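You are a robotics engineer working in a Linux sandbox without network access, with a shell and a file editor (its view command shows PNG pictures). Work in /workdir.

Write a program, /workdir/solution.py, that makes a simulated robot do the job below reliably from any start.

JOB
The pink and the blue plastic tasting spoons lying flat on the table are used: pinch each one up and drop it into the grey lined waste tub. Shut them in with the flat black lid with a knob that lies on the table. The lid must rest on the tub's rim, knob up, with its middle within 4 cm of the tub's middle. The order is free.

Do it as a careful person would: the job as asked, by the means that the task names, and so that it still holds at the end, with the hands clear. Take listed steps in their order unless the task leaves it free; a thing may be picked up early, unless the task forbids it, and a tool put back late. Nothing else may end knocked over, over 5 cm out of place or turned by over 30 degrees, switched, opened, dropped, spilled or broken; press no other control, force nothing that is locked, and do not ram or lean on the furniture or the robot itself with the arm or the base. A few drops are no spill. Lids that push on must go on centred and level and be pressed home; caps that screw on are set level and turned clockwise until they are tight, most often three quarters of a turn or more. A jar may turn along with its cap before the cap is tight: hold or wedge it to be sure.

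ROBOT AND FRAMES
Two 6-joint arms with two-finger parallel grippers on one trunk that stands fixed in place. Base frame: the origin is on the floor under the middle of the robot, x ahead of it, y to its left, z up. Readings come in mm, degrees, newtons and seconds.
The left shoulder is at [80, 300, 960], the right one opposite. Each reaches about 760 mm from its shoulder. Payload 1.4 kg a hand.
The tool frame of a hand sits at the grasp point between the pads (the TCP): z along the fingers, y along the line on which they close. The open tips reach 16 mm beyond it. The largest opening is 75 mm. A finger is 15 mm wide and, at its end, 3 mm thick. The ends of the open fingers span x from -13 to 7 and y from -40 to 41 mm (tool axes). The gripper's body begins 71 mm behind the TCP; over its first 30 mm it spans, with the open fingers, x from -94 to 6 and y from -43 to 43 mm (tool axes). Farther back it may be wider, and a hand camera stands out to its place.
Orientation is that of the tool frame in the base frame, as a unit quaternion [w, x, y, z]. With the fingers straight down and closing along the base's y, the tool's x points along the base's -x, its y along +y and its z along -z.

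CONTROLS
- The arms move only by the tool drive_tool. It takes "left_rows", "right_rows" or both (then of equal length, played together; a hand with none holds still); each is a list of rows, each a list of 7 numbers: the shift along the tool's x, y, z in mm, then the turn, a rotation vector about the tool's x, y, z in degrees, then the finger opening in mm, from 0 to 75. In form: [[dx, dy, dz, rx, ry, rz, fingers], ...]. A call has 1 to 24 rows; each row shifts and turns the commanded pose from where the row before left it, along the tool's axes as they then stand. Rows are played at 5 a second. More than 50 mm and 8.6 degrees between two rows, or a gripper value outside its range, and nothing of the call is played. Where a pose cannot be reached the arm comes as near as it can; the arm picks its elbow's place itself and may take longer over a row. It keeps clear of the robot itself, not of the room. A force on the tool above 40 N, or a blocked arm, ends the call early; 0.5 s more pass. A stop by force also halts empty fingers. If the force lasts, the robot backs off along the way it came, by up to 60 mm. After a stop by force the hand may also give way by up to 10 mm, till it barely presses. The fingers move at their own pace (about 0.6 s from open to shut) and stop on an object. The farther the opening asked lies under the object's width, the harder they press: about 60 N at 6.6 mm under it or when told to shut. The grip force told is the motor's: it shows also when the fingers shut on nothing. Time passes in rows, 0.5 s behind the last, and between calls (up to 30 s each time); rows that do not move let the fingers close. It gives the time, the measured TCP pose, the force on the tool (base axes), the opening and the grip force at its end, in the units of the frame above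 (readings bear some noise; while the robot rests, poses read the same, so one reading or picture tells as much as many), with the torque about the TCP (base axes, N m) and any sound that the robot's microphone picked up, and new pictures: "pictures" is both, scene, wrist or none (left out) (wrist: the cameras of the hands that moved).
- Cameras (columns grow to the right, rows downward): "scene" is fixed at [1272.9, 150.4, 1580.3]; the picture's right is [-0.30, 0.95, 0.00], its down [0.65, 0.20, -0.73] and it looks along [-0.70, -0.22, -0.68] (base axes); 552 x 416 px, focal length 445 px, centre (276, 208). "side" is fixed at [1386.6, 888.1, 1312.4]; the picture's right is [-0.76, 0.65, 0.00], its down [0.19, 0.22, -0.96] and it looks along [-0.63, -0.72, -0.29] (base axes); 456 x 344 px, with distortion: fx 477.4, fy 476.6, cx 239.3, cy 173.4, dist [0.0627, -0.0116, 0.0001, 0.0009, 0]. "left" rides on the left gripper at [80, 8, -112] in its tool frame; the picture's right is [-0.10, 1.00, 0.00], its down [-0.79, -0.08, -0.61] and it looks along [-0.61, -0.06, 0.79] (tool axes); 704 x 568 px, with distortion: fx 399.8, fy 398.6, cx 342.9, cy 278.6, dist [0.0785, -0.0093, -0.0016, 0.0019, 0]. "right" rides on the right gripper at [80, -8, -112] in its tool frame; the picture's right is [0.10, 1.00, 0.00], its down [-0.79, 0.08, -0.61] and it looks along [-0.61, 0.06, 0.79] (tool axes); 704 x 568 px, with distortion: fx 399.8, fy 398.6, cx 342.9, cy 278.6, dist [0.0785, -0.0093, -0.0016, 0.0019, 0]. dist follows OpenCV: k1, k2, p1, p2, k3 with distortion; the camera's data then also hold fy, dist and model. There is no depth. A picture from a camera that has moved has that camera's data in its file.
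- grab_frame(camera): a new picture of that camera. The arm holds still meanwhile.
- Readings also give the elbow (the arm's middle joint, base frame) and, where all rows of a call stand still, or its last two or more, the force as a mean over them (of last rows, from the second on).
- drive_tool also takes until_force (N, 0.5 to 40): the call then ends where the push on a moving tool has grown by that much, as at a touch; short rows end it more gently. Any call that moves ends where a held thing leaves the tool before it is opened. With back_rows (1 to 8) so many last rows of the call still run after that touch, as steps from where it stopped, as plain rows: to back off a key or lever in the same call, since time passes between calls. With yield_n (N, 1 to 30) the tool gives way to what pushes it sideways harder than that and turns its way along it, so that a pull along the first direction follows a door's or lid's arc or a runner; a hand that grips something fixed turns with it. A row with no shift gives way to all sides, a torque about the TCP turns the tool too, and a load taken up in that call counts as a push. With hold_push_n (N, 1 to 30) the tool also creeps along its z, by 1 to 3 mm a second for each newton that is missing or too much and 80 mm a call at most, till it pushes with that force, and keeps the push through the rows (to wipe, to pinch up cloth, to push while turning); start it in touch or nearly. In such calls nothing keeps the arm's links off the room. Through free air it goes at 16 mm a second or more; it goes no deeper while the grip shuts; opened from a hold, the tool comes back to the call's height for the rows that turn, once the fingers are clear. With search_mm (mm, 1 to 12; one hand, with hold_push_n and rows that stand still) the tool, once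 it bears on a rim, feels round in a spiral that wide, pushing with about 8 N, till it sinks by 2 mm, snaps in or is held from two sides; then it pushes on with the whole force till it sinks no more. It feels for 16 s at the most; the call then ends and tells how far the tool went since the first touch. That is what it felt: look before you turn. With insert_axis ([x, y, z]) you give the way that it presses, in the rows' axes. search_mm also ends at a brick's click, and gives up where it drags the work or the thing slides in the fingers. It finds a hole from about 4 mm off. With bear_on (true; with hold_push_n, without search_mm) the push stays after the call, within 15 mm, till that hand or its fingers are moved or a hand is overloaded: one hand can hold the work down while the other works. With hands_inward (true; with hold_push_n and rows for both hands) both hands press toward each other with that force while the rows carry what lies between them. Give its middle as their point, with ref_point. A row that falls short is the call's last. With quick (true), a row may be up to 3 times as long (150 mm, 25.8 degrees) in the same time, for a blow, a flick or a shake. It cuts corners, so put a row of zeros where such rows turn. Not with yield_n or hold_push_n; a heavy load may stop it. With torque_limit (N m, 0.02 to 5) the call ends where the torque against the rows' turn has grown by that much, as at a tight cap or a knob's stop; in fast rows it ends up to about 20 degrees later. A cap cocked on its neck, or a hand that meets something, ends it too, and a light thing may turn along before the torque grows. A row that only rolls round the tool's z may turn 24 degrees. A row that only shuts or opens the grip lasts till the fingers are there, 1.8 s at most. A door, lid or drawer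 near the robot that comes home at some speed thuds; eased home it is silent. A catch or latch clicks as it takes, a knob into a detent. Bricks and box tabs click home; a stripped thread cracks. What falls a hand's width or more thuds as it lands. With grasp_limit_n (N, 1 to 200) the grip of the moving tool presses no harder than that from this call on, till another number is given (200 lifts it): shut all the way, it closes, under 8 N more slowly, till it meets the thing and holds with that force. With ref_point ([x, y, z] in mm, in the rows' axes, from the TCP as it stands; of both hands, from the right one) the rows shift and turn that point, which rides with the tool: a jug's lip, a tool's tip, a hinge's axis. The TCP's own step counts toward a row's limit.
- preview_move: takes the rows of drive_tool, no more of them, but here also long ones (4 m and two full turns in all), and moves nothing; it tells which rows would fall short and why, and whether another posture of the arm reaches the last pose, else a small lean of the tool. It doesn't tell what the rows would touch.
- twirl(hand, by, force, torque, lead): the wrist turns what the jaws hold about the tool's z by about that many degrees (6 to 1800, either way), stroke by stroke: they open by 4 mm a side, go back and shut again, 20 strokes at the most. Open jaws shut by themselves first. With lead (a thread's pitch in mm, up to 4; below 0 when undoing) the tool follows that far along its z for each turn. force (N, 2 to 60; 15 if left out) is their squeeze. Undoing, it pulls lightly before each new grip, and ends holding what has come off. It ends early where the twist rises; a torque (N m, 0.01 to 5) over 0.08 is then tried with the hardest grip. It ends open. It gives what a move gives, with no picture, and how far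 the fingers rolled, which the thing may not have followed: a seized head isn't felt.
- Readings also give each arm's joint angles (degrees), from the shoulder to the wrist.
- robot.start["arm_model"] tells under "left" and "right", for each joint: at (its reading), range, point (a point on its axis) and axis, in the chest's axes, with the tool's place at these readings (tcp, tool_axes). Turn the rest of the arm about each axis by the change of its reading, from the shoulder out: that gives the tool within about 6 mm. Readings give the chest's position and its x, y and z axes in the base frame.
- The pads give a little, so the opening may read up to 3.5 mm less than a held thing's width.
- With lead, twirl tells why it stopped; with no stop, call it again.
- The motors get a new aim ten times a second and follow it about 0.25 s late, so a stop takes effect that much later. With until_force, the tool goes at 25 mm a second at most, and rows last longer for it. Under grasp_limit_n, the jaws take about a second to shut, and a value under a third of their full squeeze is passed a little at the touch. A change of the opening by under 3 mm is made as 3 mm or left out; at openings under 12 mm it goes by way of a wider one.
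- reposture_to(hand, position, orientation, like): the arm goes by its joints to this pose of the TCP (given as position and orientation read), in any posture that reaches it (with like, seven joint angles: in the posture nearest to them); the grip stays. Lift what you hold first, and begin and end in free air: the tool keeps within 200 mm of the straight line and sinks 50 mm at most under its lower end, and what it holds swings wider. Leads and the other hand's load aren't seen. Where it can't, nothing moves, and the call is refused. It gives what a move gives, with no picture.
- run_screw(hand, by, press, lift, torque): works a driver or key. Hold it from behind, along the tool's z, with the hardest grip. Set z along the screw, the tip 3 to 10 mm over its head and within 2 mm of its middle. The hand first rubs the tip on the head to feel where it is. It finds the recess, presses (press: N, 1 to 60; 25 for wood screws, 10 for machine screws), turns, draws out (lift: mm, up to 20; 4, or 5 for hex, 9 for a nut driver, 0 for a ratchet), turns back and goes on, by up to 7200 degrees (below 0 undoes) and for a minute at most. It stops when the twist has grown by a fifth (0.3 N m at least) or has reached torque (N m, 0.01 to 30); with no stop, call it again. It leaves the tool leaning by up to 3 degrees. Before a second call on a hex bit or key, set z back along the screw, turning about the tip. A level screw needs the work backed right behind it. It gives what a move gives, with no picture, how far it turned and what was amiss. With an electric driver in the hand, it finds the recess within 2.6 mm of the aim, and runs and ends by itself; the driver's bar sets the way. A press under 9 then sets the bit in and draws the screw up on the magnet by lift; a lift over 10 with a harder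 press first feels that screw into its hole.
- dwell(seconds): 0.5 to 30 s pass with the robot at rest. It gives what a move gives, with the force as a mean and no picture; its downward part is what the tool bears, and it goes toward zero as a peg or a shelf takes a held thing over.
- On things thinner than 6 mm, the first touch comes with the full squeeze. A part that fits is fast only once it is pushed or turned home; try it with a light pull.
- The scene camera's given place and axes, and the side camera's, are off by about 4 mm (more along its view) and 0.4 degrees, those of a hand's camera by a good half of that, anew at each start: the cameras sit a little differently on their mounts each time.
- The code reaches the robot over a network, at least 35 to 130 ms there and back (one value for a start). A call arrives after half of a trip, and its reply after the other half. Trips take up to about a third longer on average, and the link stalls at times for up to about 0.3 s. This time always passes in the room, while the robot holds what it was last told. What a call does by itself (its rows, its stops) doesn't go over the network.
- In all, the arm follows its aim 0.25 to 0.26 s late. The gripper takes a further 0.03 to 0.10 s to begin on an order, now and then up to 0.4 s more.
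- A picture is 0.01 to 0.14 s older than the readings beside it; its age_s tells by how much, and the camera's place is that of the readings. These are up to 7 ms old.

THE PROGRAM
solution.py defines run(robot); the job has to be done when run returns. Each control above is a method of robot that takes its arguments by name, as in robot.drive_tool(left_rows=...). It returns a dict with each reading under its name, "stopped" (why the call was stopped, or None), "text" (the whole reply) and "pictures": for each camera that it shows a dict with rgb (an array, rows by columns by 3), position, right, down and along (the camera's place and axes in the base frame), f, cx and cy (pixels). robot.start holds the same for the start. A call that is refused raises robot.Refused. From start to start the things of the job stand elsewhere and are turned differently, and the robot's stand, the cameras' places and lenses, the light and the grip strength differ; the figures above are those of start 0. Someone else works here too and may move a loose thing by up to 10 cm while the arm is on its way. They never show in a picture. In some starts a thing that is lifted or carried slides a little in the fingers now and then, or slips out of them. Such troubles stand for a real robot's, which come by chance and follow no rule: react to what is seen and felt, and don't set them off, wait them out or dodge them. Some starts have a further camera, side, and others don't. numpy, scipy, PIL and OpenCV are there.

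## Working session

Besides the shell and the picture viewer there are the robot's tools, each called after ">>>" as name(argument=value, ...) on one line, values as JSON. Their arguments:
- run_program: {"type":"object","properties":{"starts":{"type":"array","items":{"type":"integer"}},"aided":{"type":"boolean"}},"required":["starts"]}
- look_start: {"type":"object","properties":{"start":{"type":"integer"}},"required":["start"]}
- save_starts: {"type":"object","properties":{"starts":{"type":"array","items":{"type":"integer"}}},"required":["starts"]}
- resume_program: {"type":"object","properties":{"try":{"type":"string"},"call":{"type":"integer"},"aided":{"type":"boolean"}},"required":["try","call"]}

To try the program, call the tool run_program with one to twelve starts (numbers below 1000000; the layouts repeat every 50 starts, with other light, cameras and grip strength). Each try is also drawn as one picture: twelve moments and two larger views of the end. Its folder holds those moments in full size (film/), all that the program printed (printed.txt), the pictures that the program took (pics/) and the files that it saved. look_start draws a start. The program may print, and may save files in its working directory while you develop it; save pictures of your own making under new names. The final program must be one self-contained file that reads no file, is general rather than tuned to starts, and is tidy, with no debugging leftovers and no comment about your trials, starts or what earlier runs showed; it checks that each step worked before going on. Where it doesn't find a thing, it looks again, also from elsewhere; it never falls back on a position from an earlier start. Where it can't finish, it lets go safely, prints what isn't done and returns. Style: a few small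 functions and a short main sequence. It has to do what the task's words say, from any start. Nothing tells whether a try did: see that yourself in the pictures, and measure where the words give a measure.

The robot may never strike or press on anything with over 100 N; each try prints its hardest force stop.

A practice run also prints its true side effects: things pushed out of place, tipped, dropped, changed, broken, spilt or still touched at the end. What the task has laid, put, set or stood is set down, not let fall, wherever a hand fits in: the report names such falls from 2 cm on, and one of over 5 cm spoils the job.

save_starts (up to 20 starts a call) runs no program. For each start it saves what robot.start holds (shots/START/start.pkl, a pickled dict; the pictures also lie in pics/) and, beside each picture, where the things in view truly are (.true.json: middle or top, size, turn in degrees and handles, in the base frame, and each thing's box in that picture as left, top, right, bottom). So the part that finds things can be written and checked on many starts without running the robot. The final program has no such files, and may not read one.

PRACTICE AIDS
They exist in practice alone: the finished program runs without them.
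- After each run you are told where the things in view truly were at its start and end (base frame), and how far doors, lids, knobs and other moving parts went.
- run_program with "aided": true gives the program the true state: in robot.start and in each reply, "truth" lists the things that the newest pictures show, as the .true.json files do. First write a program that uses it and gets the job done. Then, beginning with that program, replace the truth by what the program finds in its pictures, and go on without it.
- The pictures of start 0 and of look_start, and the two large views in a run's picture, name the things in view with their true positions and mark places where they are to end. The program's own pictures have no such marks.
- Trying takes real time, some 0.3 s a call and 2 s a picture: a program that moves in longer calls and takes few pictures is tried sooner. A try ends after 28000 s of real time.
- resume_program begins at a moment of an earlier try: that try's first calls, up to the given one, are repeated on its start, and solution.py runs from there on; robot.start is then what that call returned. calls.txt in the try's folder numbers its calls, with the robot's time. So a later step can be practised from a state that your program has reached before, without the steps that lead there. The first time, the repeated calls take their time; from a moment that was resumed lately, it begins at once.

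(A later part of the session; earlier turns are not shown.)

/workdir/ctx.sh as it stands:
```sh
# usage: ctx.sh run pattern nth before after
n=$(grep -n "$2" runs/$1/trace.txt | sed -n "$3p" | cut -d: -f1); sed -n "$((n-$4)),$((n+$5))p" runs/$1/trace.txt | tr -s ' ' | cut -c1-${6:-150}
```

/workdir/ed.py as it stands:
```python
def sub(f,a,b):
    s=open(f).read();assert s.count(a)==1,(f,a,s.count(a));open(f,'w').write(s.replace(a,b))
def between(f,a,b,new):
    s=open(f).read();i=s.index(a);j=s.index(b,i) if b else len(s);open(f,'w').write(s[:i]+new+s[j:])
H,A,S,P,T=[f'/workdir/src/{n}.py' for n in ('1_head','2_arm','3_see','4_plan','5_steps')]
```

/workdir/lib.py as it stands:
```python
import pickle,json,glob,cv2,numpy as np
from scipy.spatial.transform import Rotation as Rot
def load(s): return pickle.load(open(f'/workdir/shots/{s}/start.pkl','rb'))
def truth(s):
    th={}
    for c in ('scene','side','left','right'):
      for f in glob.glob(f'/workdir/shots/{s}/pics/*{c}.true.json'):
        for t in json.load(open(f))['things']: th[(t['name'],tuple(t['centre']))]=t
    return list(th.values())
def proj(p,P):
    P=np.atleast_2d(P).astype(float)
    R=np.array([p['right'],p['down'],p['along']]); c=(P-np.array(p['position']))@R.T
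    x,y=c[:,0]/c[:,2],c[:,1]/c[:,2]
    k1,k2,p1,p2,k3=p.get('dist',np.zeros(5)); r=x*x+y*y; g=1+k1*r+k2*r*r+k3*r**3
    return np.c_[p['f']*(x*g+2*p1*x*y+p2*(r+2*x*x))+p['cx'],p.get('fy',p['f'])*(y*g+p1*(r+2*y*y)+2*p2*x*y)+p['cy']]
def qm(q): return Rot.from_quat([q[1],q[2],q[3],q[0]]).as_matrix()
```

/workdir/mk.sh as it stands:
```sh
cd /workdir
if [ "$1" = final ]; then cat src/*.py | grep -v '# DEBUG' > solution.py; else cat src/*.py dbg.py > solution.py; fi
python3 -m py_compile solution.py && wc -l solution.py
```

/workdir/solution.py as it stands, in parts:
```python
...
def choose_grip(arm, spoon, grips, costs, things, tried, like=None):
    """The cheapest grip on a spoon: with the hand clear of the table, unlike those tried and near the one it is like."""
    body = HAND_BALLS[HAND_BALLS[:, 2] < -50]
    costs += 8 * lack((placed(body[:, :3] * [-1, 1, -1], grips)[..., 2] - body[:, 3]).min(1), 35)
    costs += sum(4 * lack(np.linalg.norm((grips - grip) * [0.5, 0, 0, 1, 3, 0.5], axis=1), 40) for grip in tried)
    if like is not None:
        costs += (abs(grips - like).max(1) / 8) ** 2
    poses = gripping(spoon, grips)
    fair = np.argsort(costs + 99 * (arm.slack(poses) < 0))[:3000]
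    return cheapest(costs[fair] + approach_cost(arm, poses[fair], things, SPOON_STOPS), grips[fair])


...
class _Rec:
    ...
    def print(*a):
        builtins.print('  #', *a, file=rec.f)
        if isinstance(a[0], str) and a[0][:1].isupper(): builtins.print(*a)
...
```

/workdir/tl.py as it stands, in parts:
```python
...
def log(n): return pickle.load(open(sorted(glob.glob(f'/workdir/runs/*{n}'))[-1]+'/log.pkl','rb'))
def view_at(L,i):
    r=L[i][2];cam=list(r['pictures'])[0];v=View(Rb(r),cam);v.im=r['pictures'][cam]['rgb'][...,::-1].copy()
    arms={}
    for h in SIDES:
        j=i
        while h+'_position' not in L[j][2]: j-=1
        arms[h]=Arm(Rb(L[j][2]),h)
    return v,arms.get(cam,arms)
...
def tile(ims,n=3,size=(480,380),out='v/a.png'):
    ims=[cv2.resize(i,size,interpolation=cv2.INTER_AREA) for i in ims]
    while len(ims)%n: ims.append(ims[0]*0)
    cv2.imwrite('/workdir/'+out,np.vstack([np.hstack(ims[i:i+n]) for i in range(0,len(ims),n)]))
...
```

```bash
cd /workdir && for s in 30 59 64; do echo == $s; sh ctx.sh 028_start$s "not in the right" 1 11 0 170; done
```

```text
== 30
178 t=264 r n=3 [ 743.5 -350.8 806.2 0. -1.3 58.8] w=59.4 g=56 F=[-2.8, 0.0, 4.5] 
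 # Knob right 59.4 [ 4.9 -0.1 7. ] 0.82
179 t=265 r n=3 [ 743.5 -351.6 807.6 0. -1.3 58.8] w=59.4 g=56 F=[7.4, -0.2, -0.4] 
180 t=266 r n=3 [ 743. -350.2 808.1 0. -1.3 58.6] w=59.4 g=56 F=[1.5, -0.9, 0.0] 
181 t=267 r n=3 [ 740.6 -350.8 809.1 0.2 -1.4 57.2] w=59.4 g=56 F=[-8.9, 1.0, 1.7] 
182 t=269 r n=3 [ 739.4 -350.6 810.6 0.2 -1.4 56.6] w=59.4 g=56 F=[-0.9, 0.1, -0.4] 
183 t=270 r n=5 [ 734.9 -357.9 812.5 1.1 -1.5 55.5] w=59.4 g=56 F=[2.2, 0.8, -1.8] 
184 t=272 r n=4 [ 733. -365.4 813.8 0.5 -1.5 55.2] w=59.4 g=55 F=[-1.3, 0.8, -3.3] 
185 t=273 r n=4 [ 732.3 -368.8 815.4 -0.2 -1.1 55.2] w=59.4 g=56 F=[9.6, 0.2, -2.1] 
186 t=274 r n=4 [ 732.6 -368.2 816.2 -0.4 -0.8 55.4] w=59.4 g=56 F=[-8.2, 0.2, -2.0] 
187 t=277 r n=10 [ 738.2 -368.4 942.3 -0.4 -1. 59.7] w=0.0 g=40 F=[9.0, -0.3, 1.5] ['stopped in row 8 (right hand): the held thing left the tool; the commanded pose is no
 # Trouble: the lid is not in the right hand
== 59
 # knob [ 672.3 -283.4 740.6 60.3 1.7 -0.1] 0.87
145 t=222 r n=4 [ 637.5 -277. 813.3 -29.8 -0.2 34.5] w=75.0 g=0 F=[-7.6, -0.4, 0.3] 
146 t=223 r n=3 [ 641. -280.7 813.7 -30. -0.2 34.5] w=75.0 g=0 F=[-6.5, -0.3, -0.1] 
147 t=226 r n=7 [ 652.7 -289.4 784.4 -29.6 -0.1 34.1] w=75.0 g=0 F=[-5.2, 0.0, 1.4] 
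148 grab_frame right
149 t=227 r n=3 [ 654.5 -289.4 783.6 -29.5 -0. 34.3] w=31.7 g=51 F=[-2.9, 0.4, 2.1] 
 # Knob right 31.7 [-0.1 -0. 0.1] 0.87
150 t=228 r n=3 [ 654.1 -289.2 784.9 -29.4 -0.2 34. ] w=31.7 g=52 F=[-7.2, -0.2, -0.2] 
151 t=230 r n=3 [ 653.4 -289.5 786.3 -29.5 -0.2 33.8] w=31.7 g=51 F=[-4.7, 0.8, -1.9] 
152 t=231 r n=3 [ 652.5 -289.4 787.6 -29.5 -0.3 33.5] w=31.7 g=51 F=[-1.9, 0.3, -2.8] 
153 t=233 r n=9 [ 673.6 -333.4 826.7 -29.6 0.4 35.2] w=0.0 g=39 F=[1.7, 0.4, 1.3] ['stopped in row 9 (right hand): the held thing left the tool; the commanded pose is now
 # Trouble: the lid is not in the right hand
== 64
151 t=216 r n=4 [ 707. -261.6 799.7 -2. -0.9 52.8] w=75.0 g=0 F=[-1.1, 0.1, 2.0] 
152 t=218 r n=4 [ 705.8 -260.7 799.8 -2.2 -0.9 52.4] w=75.0 g=0 F=[2.0, -0.3, 1.8] 
153 grab_frame right
154 t=219 r n=3 [ 705.1 -262.2 799.5 -2.7 -0.8 52.2] w=31.7 g=60 F=[-1.5, -0.5, 2.1] 
 # Knob right 31.7 [5.7 0. 5.6] 0.8
155 t=220 r n=3 [ 705. -262.1 800.4 -2.7 -0.8 52.1] w=31.7 g=60 F=[-1.8, 0.8, 0.5] 
156 t=221 r n=3 [ 704. -261.4 802.4 -2.6 -1. 51.4] w=31.7 g=60 F=[5.5, 0.8, -1.6] 
157 t=222 r n=3 [ 702.6 -261.7 803.3 -2.7 -1. 50.8] w=31.7 g=60 F=[0.7, 0.2, -2.0] 
158 t=224 r n=7 [ 701. -284.9 812. -0.7 -1.2 47. ] w=31.7 g=60 F=[-8.0, 1.3, 0.0] 
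159 t=226 r n=5 [ 707.9 -295.7 811.7 -1.7 -2.4 48.2] w=31.7 g=60 F=[-3.7, 0.5, 0.4] 
160 t=228 r n=10 [ 714.4 -296.6 926.1 -2.3 -2.7 50.5] w=0.0 g=46 F=[7.7, 0.3, 2.3] ['stopped in row 9 (right hand): the held thing left the tool; the commanded pose is no
 # Trouble: the lid is not in the right hand
```

```bash
cd /workdir && for s in 30 59 64; do grep -B2 "# Knob" runs/028_start$s/trace.txt | grep grab | tr '\n' ' '; echo; done; cat > t58.py <<'E'
from tl import *
import re
ims=[[],[]]
for s in (30,59,64):
    L=log(f'028_start{s}');T=open(f'runs/028_start{s}/trace.txt').read().split('\n')
    idx=[int(T[i-2].split()[0]) for i,l in enumerate(T) if '# Knob' in l][:2]
    for k,i in enumerate(idx):
        v,a=view_at(L,i);cv2.putText(v.im,f'{s}:{i}',(5,30),0,1,(0,255,255),2);ims[k].append((255*(v.im/255)**.6).astype(np.uint8))
tile(ims[0]+ims[1])
E
python3 t58.py
```

```text
177 grab_frame right 207 grab_frame right 254 grab_frame right 
148 grab_frame right 173 grab_frame right 
153 grab_frame right 184 grab_frame right 
```

View /workdir/v/a.png

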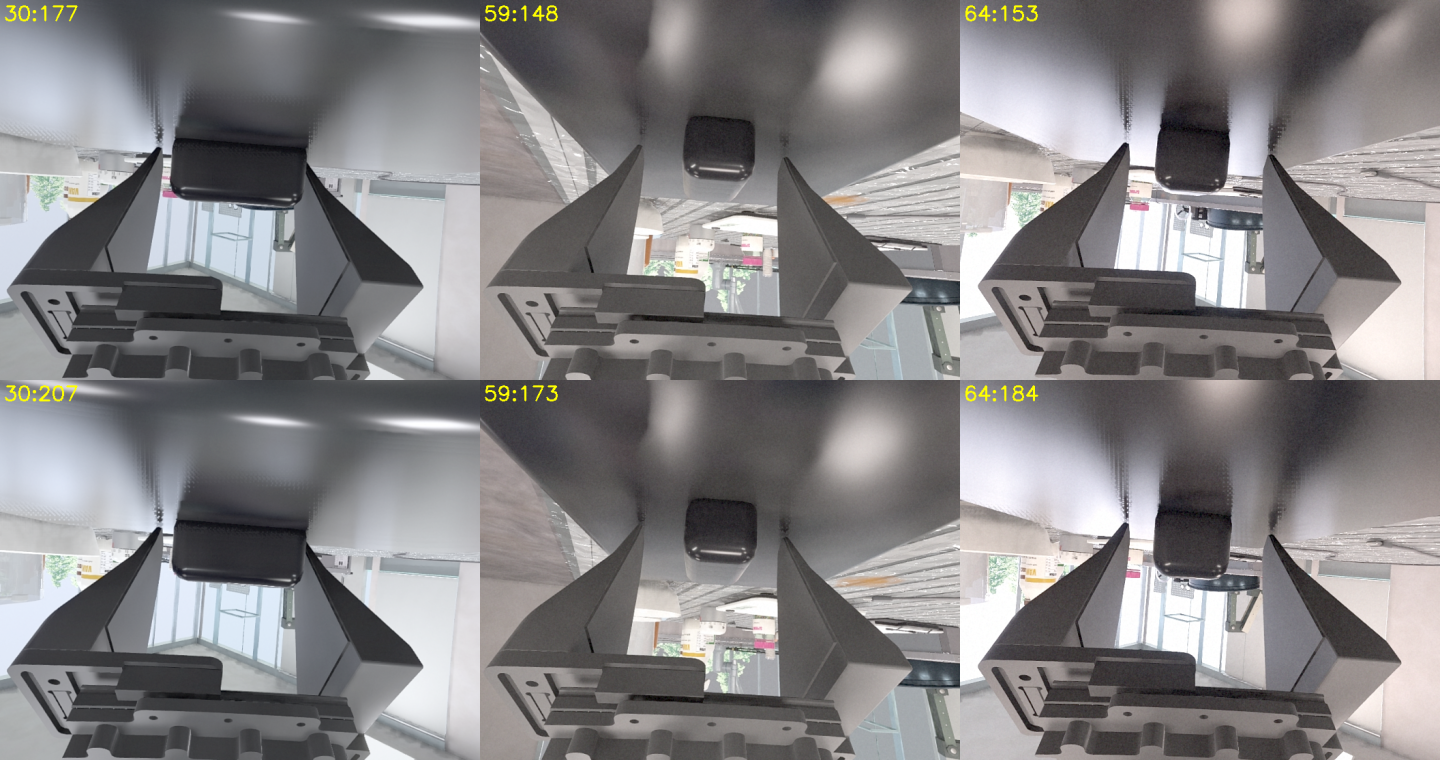

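```bash
cd /workdir && python3 - <<'E'
from ed import *
sub(P,'"""The cheapest grip on a spoon: with the hand clear of the table, unlike those tried and near the one it is like."""','"""The cheapest grip on a spoon: clear of the table, unlike those tried and, if one is given, like that one."""')
E
sh mk.sh final; awk 'length>120' solution.py; grep -n "print\|DEBUG\|open(\|truth" solution.py; python3 - <<'E'
import ast,re,collections
s=open('/workdir/solution.py').read();t=ast.parse(s)
names=[n.name for n in ast.walk(t) if isinstance(n,(ast.FunctionDef,ast.ClassDef))]+[x.id for n in t.body if isinstance(n,ast.Assign) for g in n.targets for x in ast.walk(g) if isinstance(x,ast.Name)]+[a.asname or a.name for n in t.body if isinstance(n,(ast.Import,ast.ImportFrom)) for a in n.names]
print('unused',[n for n in names if len(re.findall(r'\b'+n+r'\b',s))<2])
for f in ast.walk(t):
    if isinstance(f,ast.FunctionDef):
        st={x.id for x in ast.walk(f) if isinstance(x,ast.Name) and isinstance(x.ctx,ast.Store)}|{a.arg for a in f.args.args}
        ld={x.id for x in ast.walk(f) if isinstance(x,ast.Name) and isinstance(x.ctx,ast.Load)}
        if st-ld-{'_','self'}: print(f.name,st-ld)
E
cp solution.py final_v2.py; rm -rf src_v5; cp -r src src_v5; sed -n '/^def home_in/,$p' solution.py
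```

```text
949 solution.py
793:                print("Trouble:", trouble)
948:        print(f"Not done: the {colour} spoon is not in the tub.")
949:    print("Done: both spoons are in the tub and the lid is on it." if covered else "Not done: the tub is not shut.")
unused ['run']
def home_in(job, arm, colour, spoon, grip, plan, things):
    """Bring the open hand down toward the spoon; gives its place as that hand has it, and the grip to suit."""
    arm.opening, seen = 45, spoon
    arm.go_over(shifted(gripping(spoon, grip), 2 * BACK))
    for back, up in SPOON_STOPS:
        arm.move(shifted(gripping(seen, grip), back * BACK, up), near=5)
        seen = find_spoon(look(arm, arm.name), colour, spoon)
        check(seen is not None, f"the {colour} spoon is not where it was seen")
        if apart(seen, spoon) > SAME_PLACE:
            break
        cost, grip = plan(arm, seen, cKDTree(things.data + (seen - spoon)[:3]), job.tried[colour], grip)
        check(cost < TOO_COSTLY, f"the {colour} spoon is out of reach")
    return seen, grip


def pinch(arm, colour, spoon, grip):
    """With the tips kept lightly on the table, nudge the handle into line and then shut on it."""
    arm.opening = 30 + abs(wrap(grip[3], 180)) / 2
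    arm.move(shifted(gripping(spoon, grip), up=16), 10, near=3)
    arm.touch_down(12)
    for arm.opening in (24, 19, 15, 7, 15):
        arm.head_for(shifted(arm.pose, up=np.clip(arm.push - 5, -2.5, 3)))
    arm.grip(0, colour + " spoon")
    arm.back_off()


def drop(job, arm, grip):
    """Lower the spoon into the tub's mouth and let go."""
    planned_for = None
    while job.tub is not planned_for:
        cost, pose = plan_drop(arm, job.tub, grip)
        check(cost < TOO_COSTLY, "the tub is out of reach")
        arm.go_over(pose)
        planned_for, job.tub = job.tub, find_tub(look(arm, "scene"), job.tub)
    arm.move(pose, 20)
    arm.grip(40)
    arm.rise()


def stray_spoon(job, colour):
    """Where the spoon lies, or None if it is in the tub."""
    spoon = job.find(lambda view: job.tub if shows_in_tub(view, colour, job.tub) else find_spoon(view, colour))
    check(spoon is not None or colour in job.delivered, f"the {colour} spoon is not to be seen")
    return None if spoon is job.tub else spoon


def bin_spoon(job, spoon, colour):
    """Pinch the spoon up and drop it in, or first slide it to a better place. If it turns up elsewhere, plan anew."""
    tried = job.tried[colour]
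    for _ in range(3):
        cups = [placed(CUP, cup) for cup in job.cups if apart(placed(MIDLINE, spoon), cup).min() > 30]
        things, edge = obstacles(job.tub, *cups), find_table_edge(View(job.robot, "scene"), placed(TUB, job.tub))
        choices = [(*best_arm(job.arms, plan, spoon, things, tried), plan) for plan in (plan_pinch, plan_press)]
        arm, cost, grip, plan = min(choices, key=lambda choice: choice[1])
        check(cost < TOO_COSTLY, f"the {colour} spoon is out of reach")
        seen, grip = home_in(job, arm, colour, spoon, grip, plan, things)
        if apart(seen, spoon) <= SAME_PLACE:
            tried.append(grip)
            if plan is plan_press:
                return arm.slide(gripping(seen, grip), plan_slide(arm, spoon, gripping(spoon, grip), things, edge))
            pinch(arm, colour, seen, grip)
            drop(job, arm, grip)
            return job.delivered.append(colour)
        spoon = seen
        arm.park()


def close_in(job, arm, lid, grip):
    """Bring the open hand to just above a grip on the lid; gives the lid's place as that hand has it."""
    arm.opening, seen = 75, lid
    arm.go_over(shifted(gripping(lid, grip), BACK))
    for back, up in LID_STOPS:
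        arm.move(shifted(gripping(seen, grip), back * BACK, up), near=5)
        check(lid_stays(look(arm, "scene").changes(job.backdrop), lid), "the lid has been moved")
        seen = sight_lid(look(arm, arm.name), lid)
    return seen


def lift(job, arm, lid, grip):
    """Grip the knob and raise the lid above the tub's rim; gives where that hand found the lid."""
    outline = close_in(job, arm, lid, grip)
    seen, fit = sight_knob(look(arm, arm.name), outline)
    check(fit > 0.42 and apart(seen, outline) < 28, "the knob is not where it was seen")
    seen[2] = (seen[2] + lid[2]) / 2
    pick = gripping(seen, grip)
    arm.move(shifted(pick, BACK, 5), 10, near=2.5)
    arm.move(pick, 8, near=4)
    arm.grip(0, "lid")
    check(min(abs(arm.width - KNOB_WIDTHS)) < 3, "the fingers are not square on the knob")
    arm.lift_off()
    if lid[2] < TABLE + RIM:
        pick = pick + plan_lift(arm, pick, lid, job.tub)
        arm.move(shifted(pick, up=25), 8)
    arm.move(shifted(pick, up=CARRY_LEVEL - lid[2]), 20, near=12)
    return seen


def set_on(job, arm, put, end):
    """Centre the lid over the tub by the scene camera, and set it down. The soft wrist creeps outward on landing."""
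    arm.move(shifted(put, up=CARRY_LEVEL - end[2]), 20)
    view, expected = look(arm, "scene"), end + (arm.pose - put) * [1, 1, 1, 1, 0, 0]
    held, _ = fit_lid(view.changes(job.backdrop), around(expected, 20), lambda lids: apart(lids, expected) < 25)
    view.ignore(placed(SLAB, held))
    job.tub = find_tub(view, job.tub)
    put = put + (job.tub - end) * LEVEL + wrap(expected - held, 180) / 2
    put[:3] -= 8 * turn("Z", put[3])[:, 0]
    check(apart(arm.within_reach(put), put) < 55, "the tub is out of reach")
    arm.move(shifted(put, up=35), 15, near=6)
    arm.move(shifted(put, up=15), 8, near=6)
    arm.touch_down(12)
    arm.grip(75)


def stray_lid(job):
    """Where the lid lies, or None if it lies square on the tub."""
    lid = job.find(lambda view: find_lid(view.changes(job.backdrop), job.tub))
    check(lid is not None, "the lid is not to be seen")
    if job.backdrop is None:
        job.backdrop = View(job.robot, "scene")
        job.backdrop.ignore(placed(SLAB * 1.1, lid))
    off, skew = (22, 9) if job.delivered.count("lid") < 3 else (33, 20)
    return None if lid[2] == TABLE + RIM and apart(lid, job.tub) < off and askew(lid, job.tub) < skew else lid


def cover(job, lid):
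    """Carry the lid onto the tub, or first draw it nearer where its knob is hard to reach."""
    arm, cost, grip, end = best_arm(job.arms, plan_carry, lid, job.tub)
    if lid[2] == TABLE and cost > 5:
        nearest = min(job.arms, key=lambda arm: apart(arm.base, lid))
        edge = find_table_edge(View(job.robot, "scene"), placed(SLAB, lid), placed(TUB, job.tub))
        drag_cost, press, shift = plan_drag(nearest, lid, job.tub, edge)
        if drag_cost < min(cost, TOO_COSTLY):
            return nearest.slide(gripping(close_in(job, nearest, lid, press), press), shift)
    check(cost < TOO_COSTLY, "the lid is out of reach")
    seen = lift(job, arm, lid, grip)
    set_on(job, arm, gripping(end + seen - lid, grip), end)
    job.delivered.append("lid")


def run(robot):
    job = Job(robot)
    left_out = [colour for colour in COLOURS if not job.persist(stray_spoon, bin_spoon, colour)]
    covered = not left_out and job.persist(stray_lid, cover)
    job.stand_clear()
    for colour in left_out:
        print(f"Not done: the {colour} spoon is not in the tub.")
    print("Done: both spoons are in the tub and the lid is on it." if covered else "Not done: the tub is not shut.")
```

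>>> run_program(starts=[40,41,42,43,44,45,46,47,48,49])

```text
start 40: the program ran to its end; ended at 292 s after 194 calls; force stops 0; side effects: none; picture: runs/029_start40/film.png
truly, at the start (base frame, mm): tasting spoon middle [424.0, 164.0, 752.0], turned -89.0 degrees; lined waste tub middle [523.0, 54.0, 810.0], turned 45.0 degrees; tasting spoon middle [420.0, 287.0, 752.0], turned 47.0 degrees; chocolate hopper lid middle [704.0, -233.0, 774.0], turned -142.0 degrees; blue striped paper cup middle [329.0, 385.0, 786.0], turned 105.0 degrees; pink striped paper cup middle [258.0, 456.0, 786.0], turned 55.0 degrees; tasting spoon middle [397.0, 532.0, 752.0], turned -40.0 degrees; paper cup middle [187.0, 527.0, 786.0], turned 5.0 degrees; green striped paper cup middle [265.0, 605.0, 786.0], turned -155.0 degrees; small white ice cream cup middle [753.0, 449.0, 804.0], turned -100.0 degrees; paper cup middle [120.0, 601.0, 786.0], turned -45.0 degrees; paper cup middle [198.0, 679.0, 786.0], turned 155.0 degrees
truly, at the end (base frame, mm): lined waste tub middle [523.0, 55.0, 810.0], turned 45.0 degrees; tasting spoon middle [509.0, 38.0, 756.0], turned -38.0 degrees; chocolate hopper lid middle [535.0, 44.0, 884.0], turned -44.0 degrees; green striped paper cup middle [265.0, 605.0, 786.0], turned -155.0 degrees; pink striped paper cup middle [258.0, 456.0, 786.0], turned 55.0 degrees; paper cup middle [187.0, 527.0, 786.0], turned 5.0 degrees; tasting spoon middle [397.0, 532.0, 752.0], turned -40.0 degrees; blue striped paper cup middle [329.0, 385.0, 786.0], turned 105.0 degrees; paper cup middle [198.0, 679.0, 786.0], turned 155.0 degrees; paper cup middle [120.0, 601.0, 786.0], turned -45.0 degrees; serving tray middle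 [357.0, 781.0, 758.0], turned -43.0 degrees
Done: both spoons are in the tub and the lid is on it.

start 41: the program ran to its end; ended at 213 s after 136 calls; force stops 0; side effects: none; picture: runs/029_start41/film.png
truly, at the start (base frame, mm): tasting spoon middle [328.0, 38.0, 752.0], turned -169.0 degrees; lined waste tub middle [511.0, -34.0, 810.0], turned 45.0 degrees; tasting spoon middle [465.0, 260.0, 752.0], turned 177.0 degrees; chocolate hopper lid middle [742.0, -319.0, 774.0], turned 73.0 degrees; blue striped paper cup middle [364.0, 350.0, 786.0], turned 105.0 degrees; pink striped paper cup middle [293.0, 421.0, 786.0], turned 55.0 degrees; tasting spoon middle [433.0, 496.0, 752.0], turned -40.0 degrees; small white ice cream cup middle [788.0, 414.0, 804.0], turned -100.0 degrees
truly, at the end (base frame, mm): tasting spoon middle [475.0, -64.0, 756.0], turned 153.0 degrees; lined waste tub middle [511.0, -34.0, 810.0], turned 45.0 degrees; tasting spoon middle [498.0, -43.0, 756.0], turned -20.0 degrees; chocolate hopper lid middle [509.0, -44.0, 883.0], turned 136.0 degrees; pink striped paper cup middle [293.0, 421.0, 786.0], turned 55.0 degrees; tasting spoon middle [433.0, 496.0, 752.0], turned -40.0 degrees; blue striped paper cup middle [364.0, 350.0, 786.0], turned 105.0 degrees
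truly, parts that move: kitchen scale tare button slides from 0 (shut) to 2 (open) mm: -0 at the start, -0 to -0 on the way, -0 at the end
Trouble: the blue spoon is not where it was seen
Done: both spoons are in the tub and the lid is on it.

start 42: the program ran to its end; ended at 274 s after 175 calls; force stops 0; side effects: none; picture: runs/029_start42/film.png
truly, at the start (base frame, mm): tasting spoon middle [369.0, 192.0, 752.0], turned 162.0 degrees; lined waste tub middle [426.0, 16.0, 810.0], turned 45.0 degrees; tasting spoon middle [547.0, 233.0, 752.0], turned 123.0 degrees; chocolate hopper lid middle [617.0, -175.0, 774.0], turned -167.0 degrees; blue striped paper cup middle [293.0, 421.0, 786.0], turned 105.0 degrees; pink striped paper cup middle [223.0, 491.0, 786.0], turned 55.0 degrees; tasting spoon middle [362.0, 567.0, 752.0], turned -40.0 degrees; paper cup middle [152.0, 562.0, 786.0], turned 5.0 degrees; small white ice cream cup middle [718.0, 484.0, 804.0], turned -100.0 degrees; green striped paper cup middle [230.0, 640.0, 786.0], turned -155.0 degrees
truly, at the end (base frame, mm): tasting spoon middle [414.0, -28.0, 756.0], turned 21.0 degrees; lined waste tub middle [426.0, 16.0, 810.0], turned 45.0 degrees; tasting spoon middle [399.0, 31.0, 757.0], turned -97.0 degrees; chocolate hopper lid middle [412.0, 8.0, 883.0], turned 133.0 degrees; pink striped paper cup middle [223.0, 491.0, 786.0], turned 55.0 degrees; green striped paper cup middle [230.0, 640.0, 786.0], turned -155.0 degrees; tasting spoon middle [362.0, 567.0, 752.0], turned -40.0 degrees; blue striped paper cup middle [293.0, 421.0, 786.0], turned 105.0 degrees; paper cup middle [152.0, 562.0, 786.0], turned 5.0 degrees; paper cup middle [163.0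, 714.0, 786.0], turned 155.0 degrees; paper cup middle [85.0, 636.0, 786.0], turned -45.0 degrees; serving tray middle [322.0, 817.0, 758.0], turned -43.0 degrees; small white ice cream cup middle [718.0, 484.0, 804.0], turned -100.0 degrees
Done: both spoons are in the tub and the lid is on it.

start 43: the program ran to its end; ended at 331 s after 218 calls; force stops 0; side effects: none; picture: runs/029_start43/film.png
truly, at the start (base frame, mm): tasting spoon middle [381.0, 45.0, 752.0], turned -152.0 degrees; lined waste tub middle [508.0, -7.0, 810.0], turned 45.0 degrees; tasting spoon middle [560.0, 210.0, 752.0], turned -20.0 degrees; chocolate hopper lid middle [619.0, -252.0, 774.0], turned 123.0 degrees; blue striped paper cup middle [293.0, 350.0, 786.0], turned 105.0 degrees; tasting spoon middle [362.0, 496.0, 752.0], turned -40.0 degrees; pink striped paper cup middle [223.0, 421.0, 786.0], turned 55.0 degrees; small white ice cream cup middle [718.0, 414.0, 804.0], turned -100.0 degrees
truly, at the end (base frame, mm): tasting spoon middle [532.0, 9.0, 771.0], turned 26.0 degrees; lined waste tub middle [508.0, -7.0, 810.0], turned 45.0 degrees; tasting spoon middle [503.0, -39.0, 756.0], turned -11.0 degrees; chocolate hopper lid middle [492.0, 18.0, 884.0], turned 131.0 degrees; tasting spoon middle [362.0, 496.0, 752.0], turned -40.0 degrees; pink striped paper cup middle [223.0, 421.0, 786.0], turned 55.0 degrees; blue striped paper cup middle [293.0, 350.0, 786.0], turned 105.0 degrees
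Trouble: the lid has been moved
Done: both spoons are in the tub and the lid is on it.

start 44: the program ran to its end; ended at 195 s after 129 calls; force stops 0; side effects: none; picture: runs/029_start44/film.png
truly, at the start (base frame, mm): tasting spoon middle [536.0, 162.0, 752.0], turned 70.0 degrees; lined waste tub middle [438.0, -11.0, 810.0], turned 0.0 degrees; tasting spoon middle [641.0, 165.0, 752.0], turned 38.0 degrees; chocolate hopper lid middle [525.0, -311.0, 774.0], turned 18.0 degrees; sundae bowl middle [440.0, -570.0, 773.0], turned -90.0 degrees; blue striped paper cup middle [655.0, 440.0, 786.0], turned 60.0 degrees; data lead plug middle [728.0, -265.0, 753.0], turned -165.0 degrees; pink striped paper cup middle [655.0, 540.0, 786.0], turned 10.0 degrees; data lead plug middle [756.0, -452.0, 753.0], turned -140.0 degrees; kitchen scale tare button middle [614.0, -645.0, 769.0], slid to -0.0 (shut 0.0, open 2.0); sundae bowl middle [440.0, -705.0, 773.0], turned -90.0 degrees; kitchen scale middle [700.0, -590.0, 759.0], turned -90.0 degrees; paper cup middle [655.0, 640.0, 786.0], turned -40.0 degrees
truly, at the end (base frame, mm): tasting spoon middle [428.0, -28.0, 756.0], turned -37.0 degrees; lined waste tub middle [438.0, -11.0, 810.0], turned 0.0 degrees; tasting spoon middle [395.0, 17.0, 756.0], turned 14.0 degrees; chocolate hopper lid middle [441.0, -17.0, 884.0], turned 90.0 degrees; sundae bowl middle [440.0, -570.0, 773.0], turned -90.0 degrees; sundae bowl middle [440.0, -705.0, 773.0], turned -90.0 degrees; kitchen scale tare button middle [614.0, -645.0, 769.0], slid to -0.0 (shut 0.0, open 2.0); pink striped paper cup middle [655.0, 540.0, 786.0], turned 10.0 degrees; paper cup middle [655.0, 640.0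, 786.0], turned -40.0 degrees; blue striped paper cup middle [655.0, 440.0, 786.0], turned 60.0 degrees; measuring jug middle [470.0, -910.0, 822.0], turned -70.0 degrees; dial middle [630.0, -770.0, 798.0], turned to 0.0 degrees (shut 0.0, open 355.0); kitchen timer middle [630.0, -770.0, 767.0], turned -90.0 degrees; kitchen scale middle [700.0, -590.0, 759.0], turned -90.0 degrees
truly, parts that move: kitchen scale tare button slides from 0 (shut) to 2 (open) mm: -0 at the start, -0 to -0 on the way, -0 at the end; dial turns from 0 (shut) to 355 (open) degrees: 0 at the start, 0 to 0 on the way, 0 at the end
Done: both spoons are in the tub and the lid is on it.

start 45: the program ran to its end; ended at 432 s after 283 calls; force stops 0; side effects: none; picture: runs/029_start45/film.png
truly, at the start (base frame, mm): tasting spoon middle [633.0, 260.0, 752.0], turned 44.0 degrees; lined waste tub middle [436.0, 39.0, 810.0], turned 0.0 degrees; tasting spoon middle [635.0, 132.0, 752.0], turned 140.0 degrees; chocolate hopper lid middle [472.0, -236.0, 774.0], turned 59.0 degrees; sundae bowl middle [440.0, -570.0, 773.0], turned -90.0 degrees; blue striped paper cup middle [655.0, 440.0, 786.0], turned 60.0 degrees; data lead plug middle [728.0, -265.0, 753.0], turned -165.0 degrees; pink striped paper cup middle [655.0, 540.0, 786.0], turned 10.0 degrees; data lead plug middle [756.0, -452.0, 753.0], turned -140.0 degrees; kitchen scale tare button middle [614.0, -645.0, 769.0], slid to -0.0 (shut 0.0, open 2.0); sundae bowl middle [440.0, -705.0, 773.0], turned -90.0 degrees; kitchen scale middle [700.0, -590.0, 759.0], turned -90.0 degrees; paper cup middle [655.0, 640.0, 786.0], turned -40.0 degrees
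truly, at the end (base frame, mm): tasting spoon middle [424.0, 13.0, 756.0], turned -35.0 degrees; lined waste tub middle [436.0, 38.0, 810.0], turned -1.0 degrees; tasting spoon middle [404.0, 29.0, 761.0], turned 158.0 degrees; chocolate hopper lid middle [432.0, 43.0, 884.0], turned 89.0 degrees; sundae bowl middle [440.0, -570.0, 773.0], turned -90.0 degrees; sundae bowl middle [440.0, -705.0, 773.0], turned -90.0 degrees; kitchen scale tare button middle [614.0, -645.0, 769.0], slid to -0.0 (shut 0.0, open 2.0); measuring jug middle [470.0, -910.0, 822.0], turned -70.0 degrees; dial middle [630.0, -770.0, 798.0], turned to 0.0 degrees (shut 0.0, open 355.0); kitchen timer middle [630.0, -770.0, 767.0], turned -90.0 degrees; kitchen scale middle [700.0, -590.0, 759.0], turned -90.0 degrees
truly, parts that move: kitchen scale tare button slides from 0 (shut) to 2 (open) mm: -0 at the start, -0 to -0 on the way, -0 at the end; dial turns from 0 (shut) to 355 (open) degrees: 0 at the start, 0 to 0 on the way, 0 at the end
Done: both spoons are in the tub and the lid is on it.

start 46: the program ran to its end; ended at 251 s after 164 calls; force stops 0; side effects: none; picture: runs/029_start46/film.png
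truly, at the start (base frame, mm): tasting spoon middle [467.0, 115.0, 752.0], turned -55.0 degrees; lined waste tub middle [554.0, -44.0, 810.0], turned 45.0 degrees; tasting spoon middle [486.0, 219.0, 752.0], turned 153.0 degrees; chocolate hopper lid middle [745.0, -277.0, 774.0], turned 165.0 degrees; blue striped paper cup middle [329.0, 315.0, 786.0], turned 105.0 degrees; pink striped paper cup middle [258.0, 385.0, 786.0], turned 55.0 degrees; tasting spoon middle [397.0, 461.0, 752.0], turned -40.0 degrees; paper cup middle [187.0, 456.0, 786.0], turned 5.0 degrees; green striped paper cup middle [265.0, 534.0, 786.0], turned -155.0 degrees; small white ice cream cup middle [753.0, 378.0, 804.0], turned -100.0 degrees; paper cup middle [120.0, 530.0, 786.0], turned -45.0 degrees; paper cup middle [198.0, 608.0, 786.0], turned 155.0 degrees; serving tray middle [357.0, 711.0, 758.0], turned -43.0 degrees
truly, at the end (base frame, mm): tasting spoon middle [523.0, -85.0, 756.0], turned -42.0 degrees; lined waste tub middle [554.0, -44.0, 810.0], turned 45.0 degrees; tasting spoon middle [572.0, -40.0, 767.0], turned 107.0 degrees; chocolate hopper lid middle [548.0, -39.0, 884.0], turned 139.0 degrees; green striped paper cup middle [265.0, 534.0, 786.0], turned -155.0 degrees; paper cup middle [198.0, 608.0, 786.0], turned 155.0 degrees; paper cup middle [187.0, 456.0, 786.0], turned 5.0 degrees; tasting spoon middle [397.0, 461.0, 752.0], turned -40.0 degrees; pink striped paper cup middle [258.0, 385.0, 786.0], turned 55.0 degrees; serving tray middle [357.0, 711.0, 758.0], turned -43.0 degrees; paper cup middle [120.0, 530.0, 786.0], turned -45.0 degrees; blue striped paper cup middle [329.0, 315.0, 786.0], turned 105.0 degrees
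truly, parts that move: kitchen scale tare button slides from 0 (shut) to 2 (open) mm: -0 at the start, -0 to -0 on the way, -0 at the end
Done: both spoons are in the tub and the lid is on it.

start 47: the program ran to its end; ended at 185 s after 127 calls; force stops 0; side effects: none; picture: runs/029_start47/film.png
truly, at the start (base frame, mm): tasting spoon middle [407.0, 209.0, 752.0], turned 132.0 degrees; lined waste tub middle [455.0, 17.0, 810.0], turned 0.0 degrees; tasting spoon middle [532.0, 227.0, 752.0], turned -104.0 degrees; chocolate hopper lid middle [515.0, -252.0, 774.0], turned 118.0 degrees; sundae bowl middle [440.0, -570.0, 773.0], turned -90.0 degrees; blue striped paper cup middle [655.0, 440.0, 786.0], turned 60.0 degrees; data lead plug middle [728.0, -265.0, 753.0], turned -165.0 degrees; pink striped paper cup middle [655.0, 540.0, 786.0], turned 10.0 degrees; data lead plug middle [756.0, -452.0, 753.0], turned -140.0 degrees; sundae bowl middle [440.0, -705.0, 773.0], turned -90.0 degrees; kitchen scale middle [700.0, -590.0, 759.0], turned -90.0 degrees; paper cup middle [655.0, 640.0, 786.0], turned -40.0 degrees
truly, at the end (base frame, mm): tasting spoon middle [469.0, 1.0, 767.0], turned -163.0 degrees; lined waste tub middle [455.0, 17.0, 810.0], turned 0.0 degrees; tasting spoon middle [460.0, 27.0, 768.0], turned 174.0 degrees; chocolate hopper lid middle [457.0, 21.0, 884.0], turned 88.0 degrees; sundae bowl middle [440.0, -570.0, 773.0], turned -90.0 degrees; sundae bowl middle [440.0, -705.0, 773.0], turned -90.0 degrees; pink striped paper cup middle [655.0, 540.0, 786.0], turned 10.0 degrees; paper cup middle [655.0, 640.0, 786.0], turned -40.0 degrees; measuring jug middle [470.0, -910.0, 822.0],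 turned -70.0 degrees; blue striped paper cup middle [655.0, 440.0, 786.0], turned 60.0 degrees; dial middle [630.0, -770.0, 798.0], turned to 0.0 degrees (shut 0.0, open 355.0); kitchen timer middle [630.0, -770.0, 767.0], turned -90.0 degrees; kitchen scale middle [700.0, -590.0, 759.0], turned -90.0 degrees
truly, parts that move: dial turns from 0 (shut) to 355 (open) degrees: 0 at the start, 0 to 0 on the way, 0 at the end
Done: both spoons are in the tub and the lid is on it.

start 48: the program ran to its end; ended at 271 s after 177 calls; force stops 0; side effects: none; picture: runs/029_start48/film.png
truly, at the start (base frame, mm): tasting spoon middle [435.0, 187.0, 752.0], turned -78.0 degrees; lined waste tub middle [530.0, -47.0, 810.0], turned 45.0 degrees; tasting spoon middle [576.0, 189.0, 752.0], turned -52.0 degrees; chocolate hopper lid middle [655.0, -288.0, 774.0], turned -46.0 degrees; blue striped paper cup middle [329.0, 315.0, 786.0], turned 105.0 degrees; pink striped paper cup middle [258.0, 385.0, 786.0], turned 55.0 degrees; tasting spoon middle [397.0, 461.0, 752.0], turned -40.0 degrees; paper cup middle [187.0, 456.0, 786.0], turned 5.0 degrees; green striped paper cup middle [265.0, 534.0, 786.0], turned -155.0 degrees; paper cup middle [120.0, 530.0, 786.0], turned -45.0 degrees; small white ice cream cup middle [753.0, 378.0, 804.0], turned -100.0 degrees; paper cup middle [198.0, 608.0, 786.0], turned 155.0 degrees; serving tray middle [357.0, 711.0, 758.0], turned -43.0 degrees
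truly, at the end (base frame, mm): tasting spoon middle [548.0, -80.0, 756.0], turned 19.0 degrees; lined waste tub middle [530.0, -47.0, 810.0], turned 45.0 degrees; tasting spoon middle [514.0, -86.0, 760.0], turned 35.0 degrees; chocolate hopper lid middle [525.0, -33.0, 884.0], turned -45.0 degrees; green striped paper cup middle [265.0, 534.0, 786.0], turned -155.0 degrees; paper cup middle [198.0, 608.0, 786.0], turned 155.0 degrees; paper cup middle [187.0, 456.0, 786.0], turned 5.0 degrees; tasting spoon middle [397.0, 461.0, 752.0], turned -40.0 degrees; pink striped paper cup middle [258.0, 385.0, 786.0], turned 55.0 degrees; serving tray middle [357.0, 711.0, 758.0], turned -43.0 degrees; paper cup middle [120.0, 530.0, 786.0], turned -45.0 degrees; blue striped paper cup middle [329.0, 315.0, 786.0], turned 105.0 degrees
Trouble: the lid has been moved
Done: both spoons are in the tub and the lid is on it.

start 49: the program ran to its end; ended at 187 s after 123 calls; force stops 0; side effects: none; picture: runs/029_start49/film.png
truly, at the start (base frame, mm): tasting spoon middle [305.0, 2.0, 752.0], turned -11.0 degrees; lined waste tub middle [610.0, 48.0, 810.0], turned 45.0 degrees; tasting spoon middle [403.0, 298.0, 752.0], turned 14.0 degrees; chocolate hopper lid middle [672.0, -264.0, 774.0], turned 46.0 degrees; blue striped paper cup middle [293.0, 350.0, 786.0], turned 105.0 degrees; tasting spoon middle [362.0, 496.0, 752.0], turned -40.0 degrees; pink striped paper cup middle [223.0, 421.0, 786.0], turned 55.0 degrees; paper cup middle [152.0, 491.0, 786.0], turned 5.0 degrees; green striped paper cup middle [230.0, 569.0, 786.0], turned -155.0 degrees; small white ice cream cup middle [718.0, 414.0, 804.0], turned -100.0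 degrees; paper cup middle [85.0, 566.0, 786.0], turned -45.0 degrees; paper cup middle [163.0, 643.0, 786.0], turned 155.0 degrees
truly, at the end (base frame, mm): tasting spoon middle [612.0, 7.0, 756.0], turned 39.0 degrees; lined waste tub middle [610.0, 48.0, 810.0], turned 45.0 degrees; tasting spoon middle [576.0, 4.0, 758.0], turned 79.0 degrees; chocolate hopper lid middle [611.0, 42.0, 884.0], turned 133.0 degrees; green striped paper cup middle [230.0, 569.0, 786.0], turned -155.0 degrees; tasting spoon middle [362.0, 496.0, 752.0], turned -40.0 degrees; paper cup middle [163.0, 643.0, 786.0], turned 155.0 degrees; pink striped paper cup middle [223.0, 421.0, 786.0], turned 55.0 degrees; paper cup middle [152.0, 491.0, 786.0], turned 5.0 degrees; serving tray middle [322.0, 746.0, 758.0], turned -43.0 degrees; blue striped paper cup middle [293.0, 350.0, 786.0], turned 105.0 degrees; paper cup middle [85.0, 566.0, 786.0], turned -45.0 degrees; sponge middle [445.0, 912.0, 766.0]
Done: both spoons are in the tub and the lid is on it.
```

```bash
cd /workdir && ls runs/029_start40 runs/029_start40/pics | tr '\n' ' ' | sed 's/[0-9]*_[a-z]*\.json//g' | cut -c1-1500; echo; for s in 43 45; do echo == $s; ls runs/029_start$s/pics | grep png | sed 's/.png//' | tr '\n' ' '; echo; done; head -5 runs/029_start43/calls.txt | cut -c1-200
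```

```text
runs/029_start40: calls.txt film film.png pics printed.txt solution.py  runs/029_start40/pics:  000_left.png  000_right.png  000_scene.png  000_side.png  011_scene.png  012_scene.png  013_scene.png  014_side.png  017_left.png  019_left.png  022_scene.png  027_left.png  030_left.png  054_scene.png  060_scene.png  061_scene.png  062_side.png  065_left.png  067_left.png  070_scene.png  071_scene.png  072_scene.png  076_left.png  078_left.png  101_scene.png  108_scene.png  109_scene.png  110_scene.png  111_scene.png  112_scene.png  113_scene.png  120_scene.png  121_right.png  124_scene.png  125_right.png  162_scene.png  163_scene.png  168_scene.png  169_right.png  172_scene.png  173_right.png  174_right.png  197_scene.png  222_scene.png  223_scene.png 

== 43
000_left 000_right 000_scene 000_side 014_scene 015_scene 016_scene 017_scene 024_left 026_left 051_scene 057_scene 058_scene 059_scene 060_scene 061_scene 065_left 067_left 091_scene 097_scene 098_scene 099_scene 100_scene 101_scene 104_scene 105_right 107_scene 115_scene 116_scene 122_scene 123_right 126_scene 127_right 128_right 145_scene 165_scene 166_scene 169_scene 170_right 172_scene 173_right 174_right 191_scene 206_scene 207_scene 210_scene 211_right 214_scene 215_right 216_right 234_scene 246_scene 247_scene 
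== 45
000_left 000_right 000_scene 000_side 012_scene 013_scene 014_side 017_left 020_scene 021_scene 025_left 027_left 036_scene 041_left 044_left 094_scene 095_scene 096_side 097_scene 101_left 103_left 150_scene 151_scene 152_scene 155_left 157_left 179_scene 184_scene 185_scene 186_scene 187_scene 188_scene 191_left 193_left 215_scene 216_scene 217_scene 220_left 222_left 246_scene 247_scene 248_scene 251_left 253_left 275_scene 281_scene 282_scene 283_scene 284_scene 285_scene 288_scene 289_right 291_scene 292_right 293_right 305_scene 319_scene 320_scene 
1 1.2 s drive_tool
2 2.4 s drive_tool
3 4.6 s drive_tool
4 5.8 s drive_tool
5 8.7 s drive_tool
```

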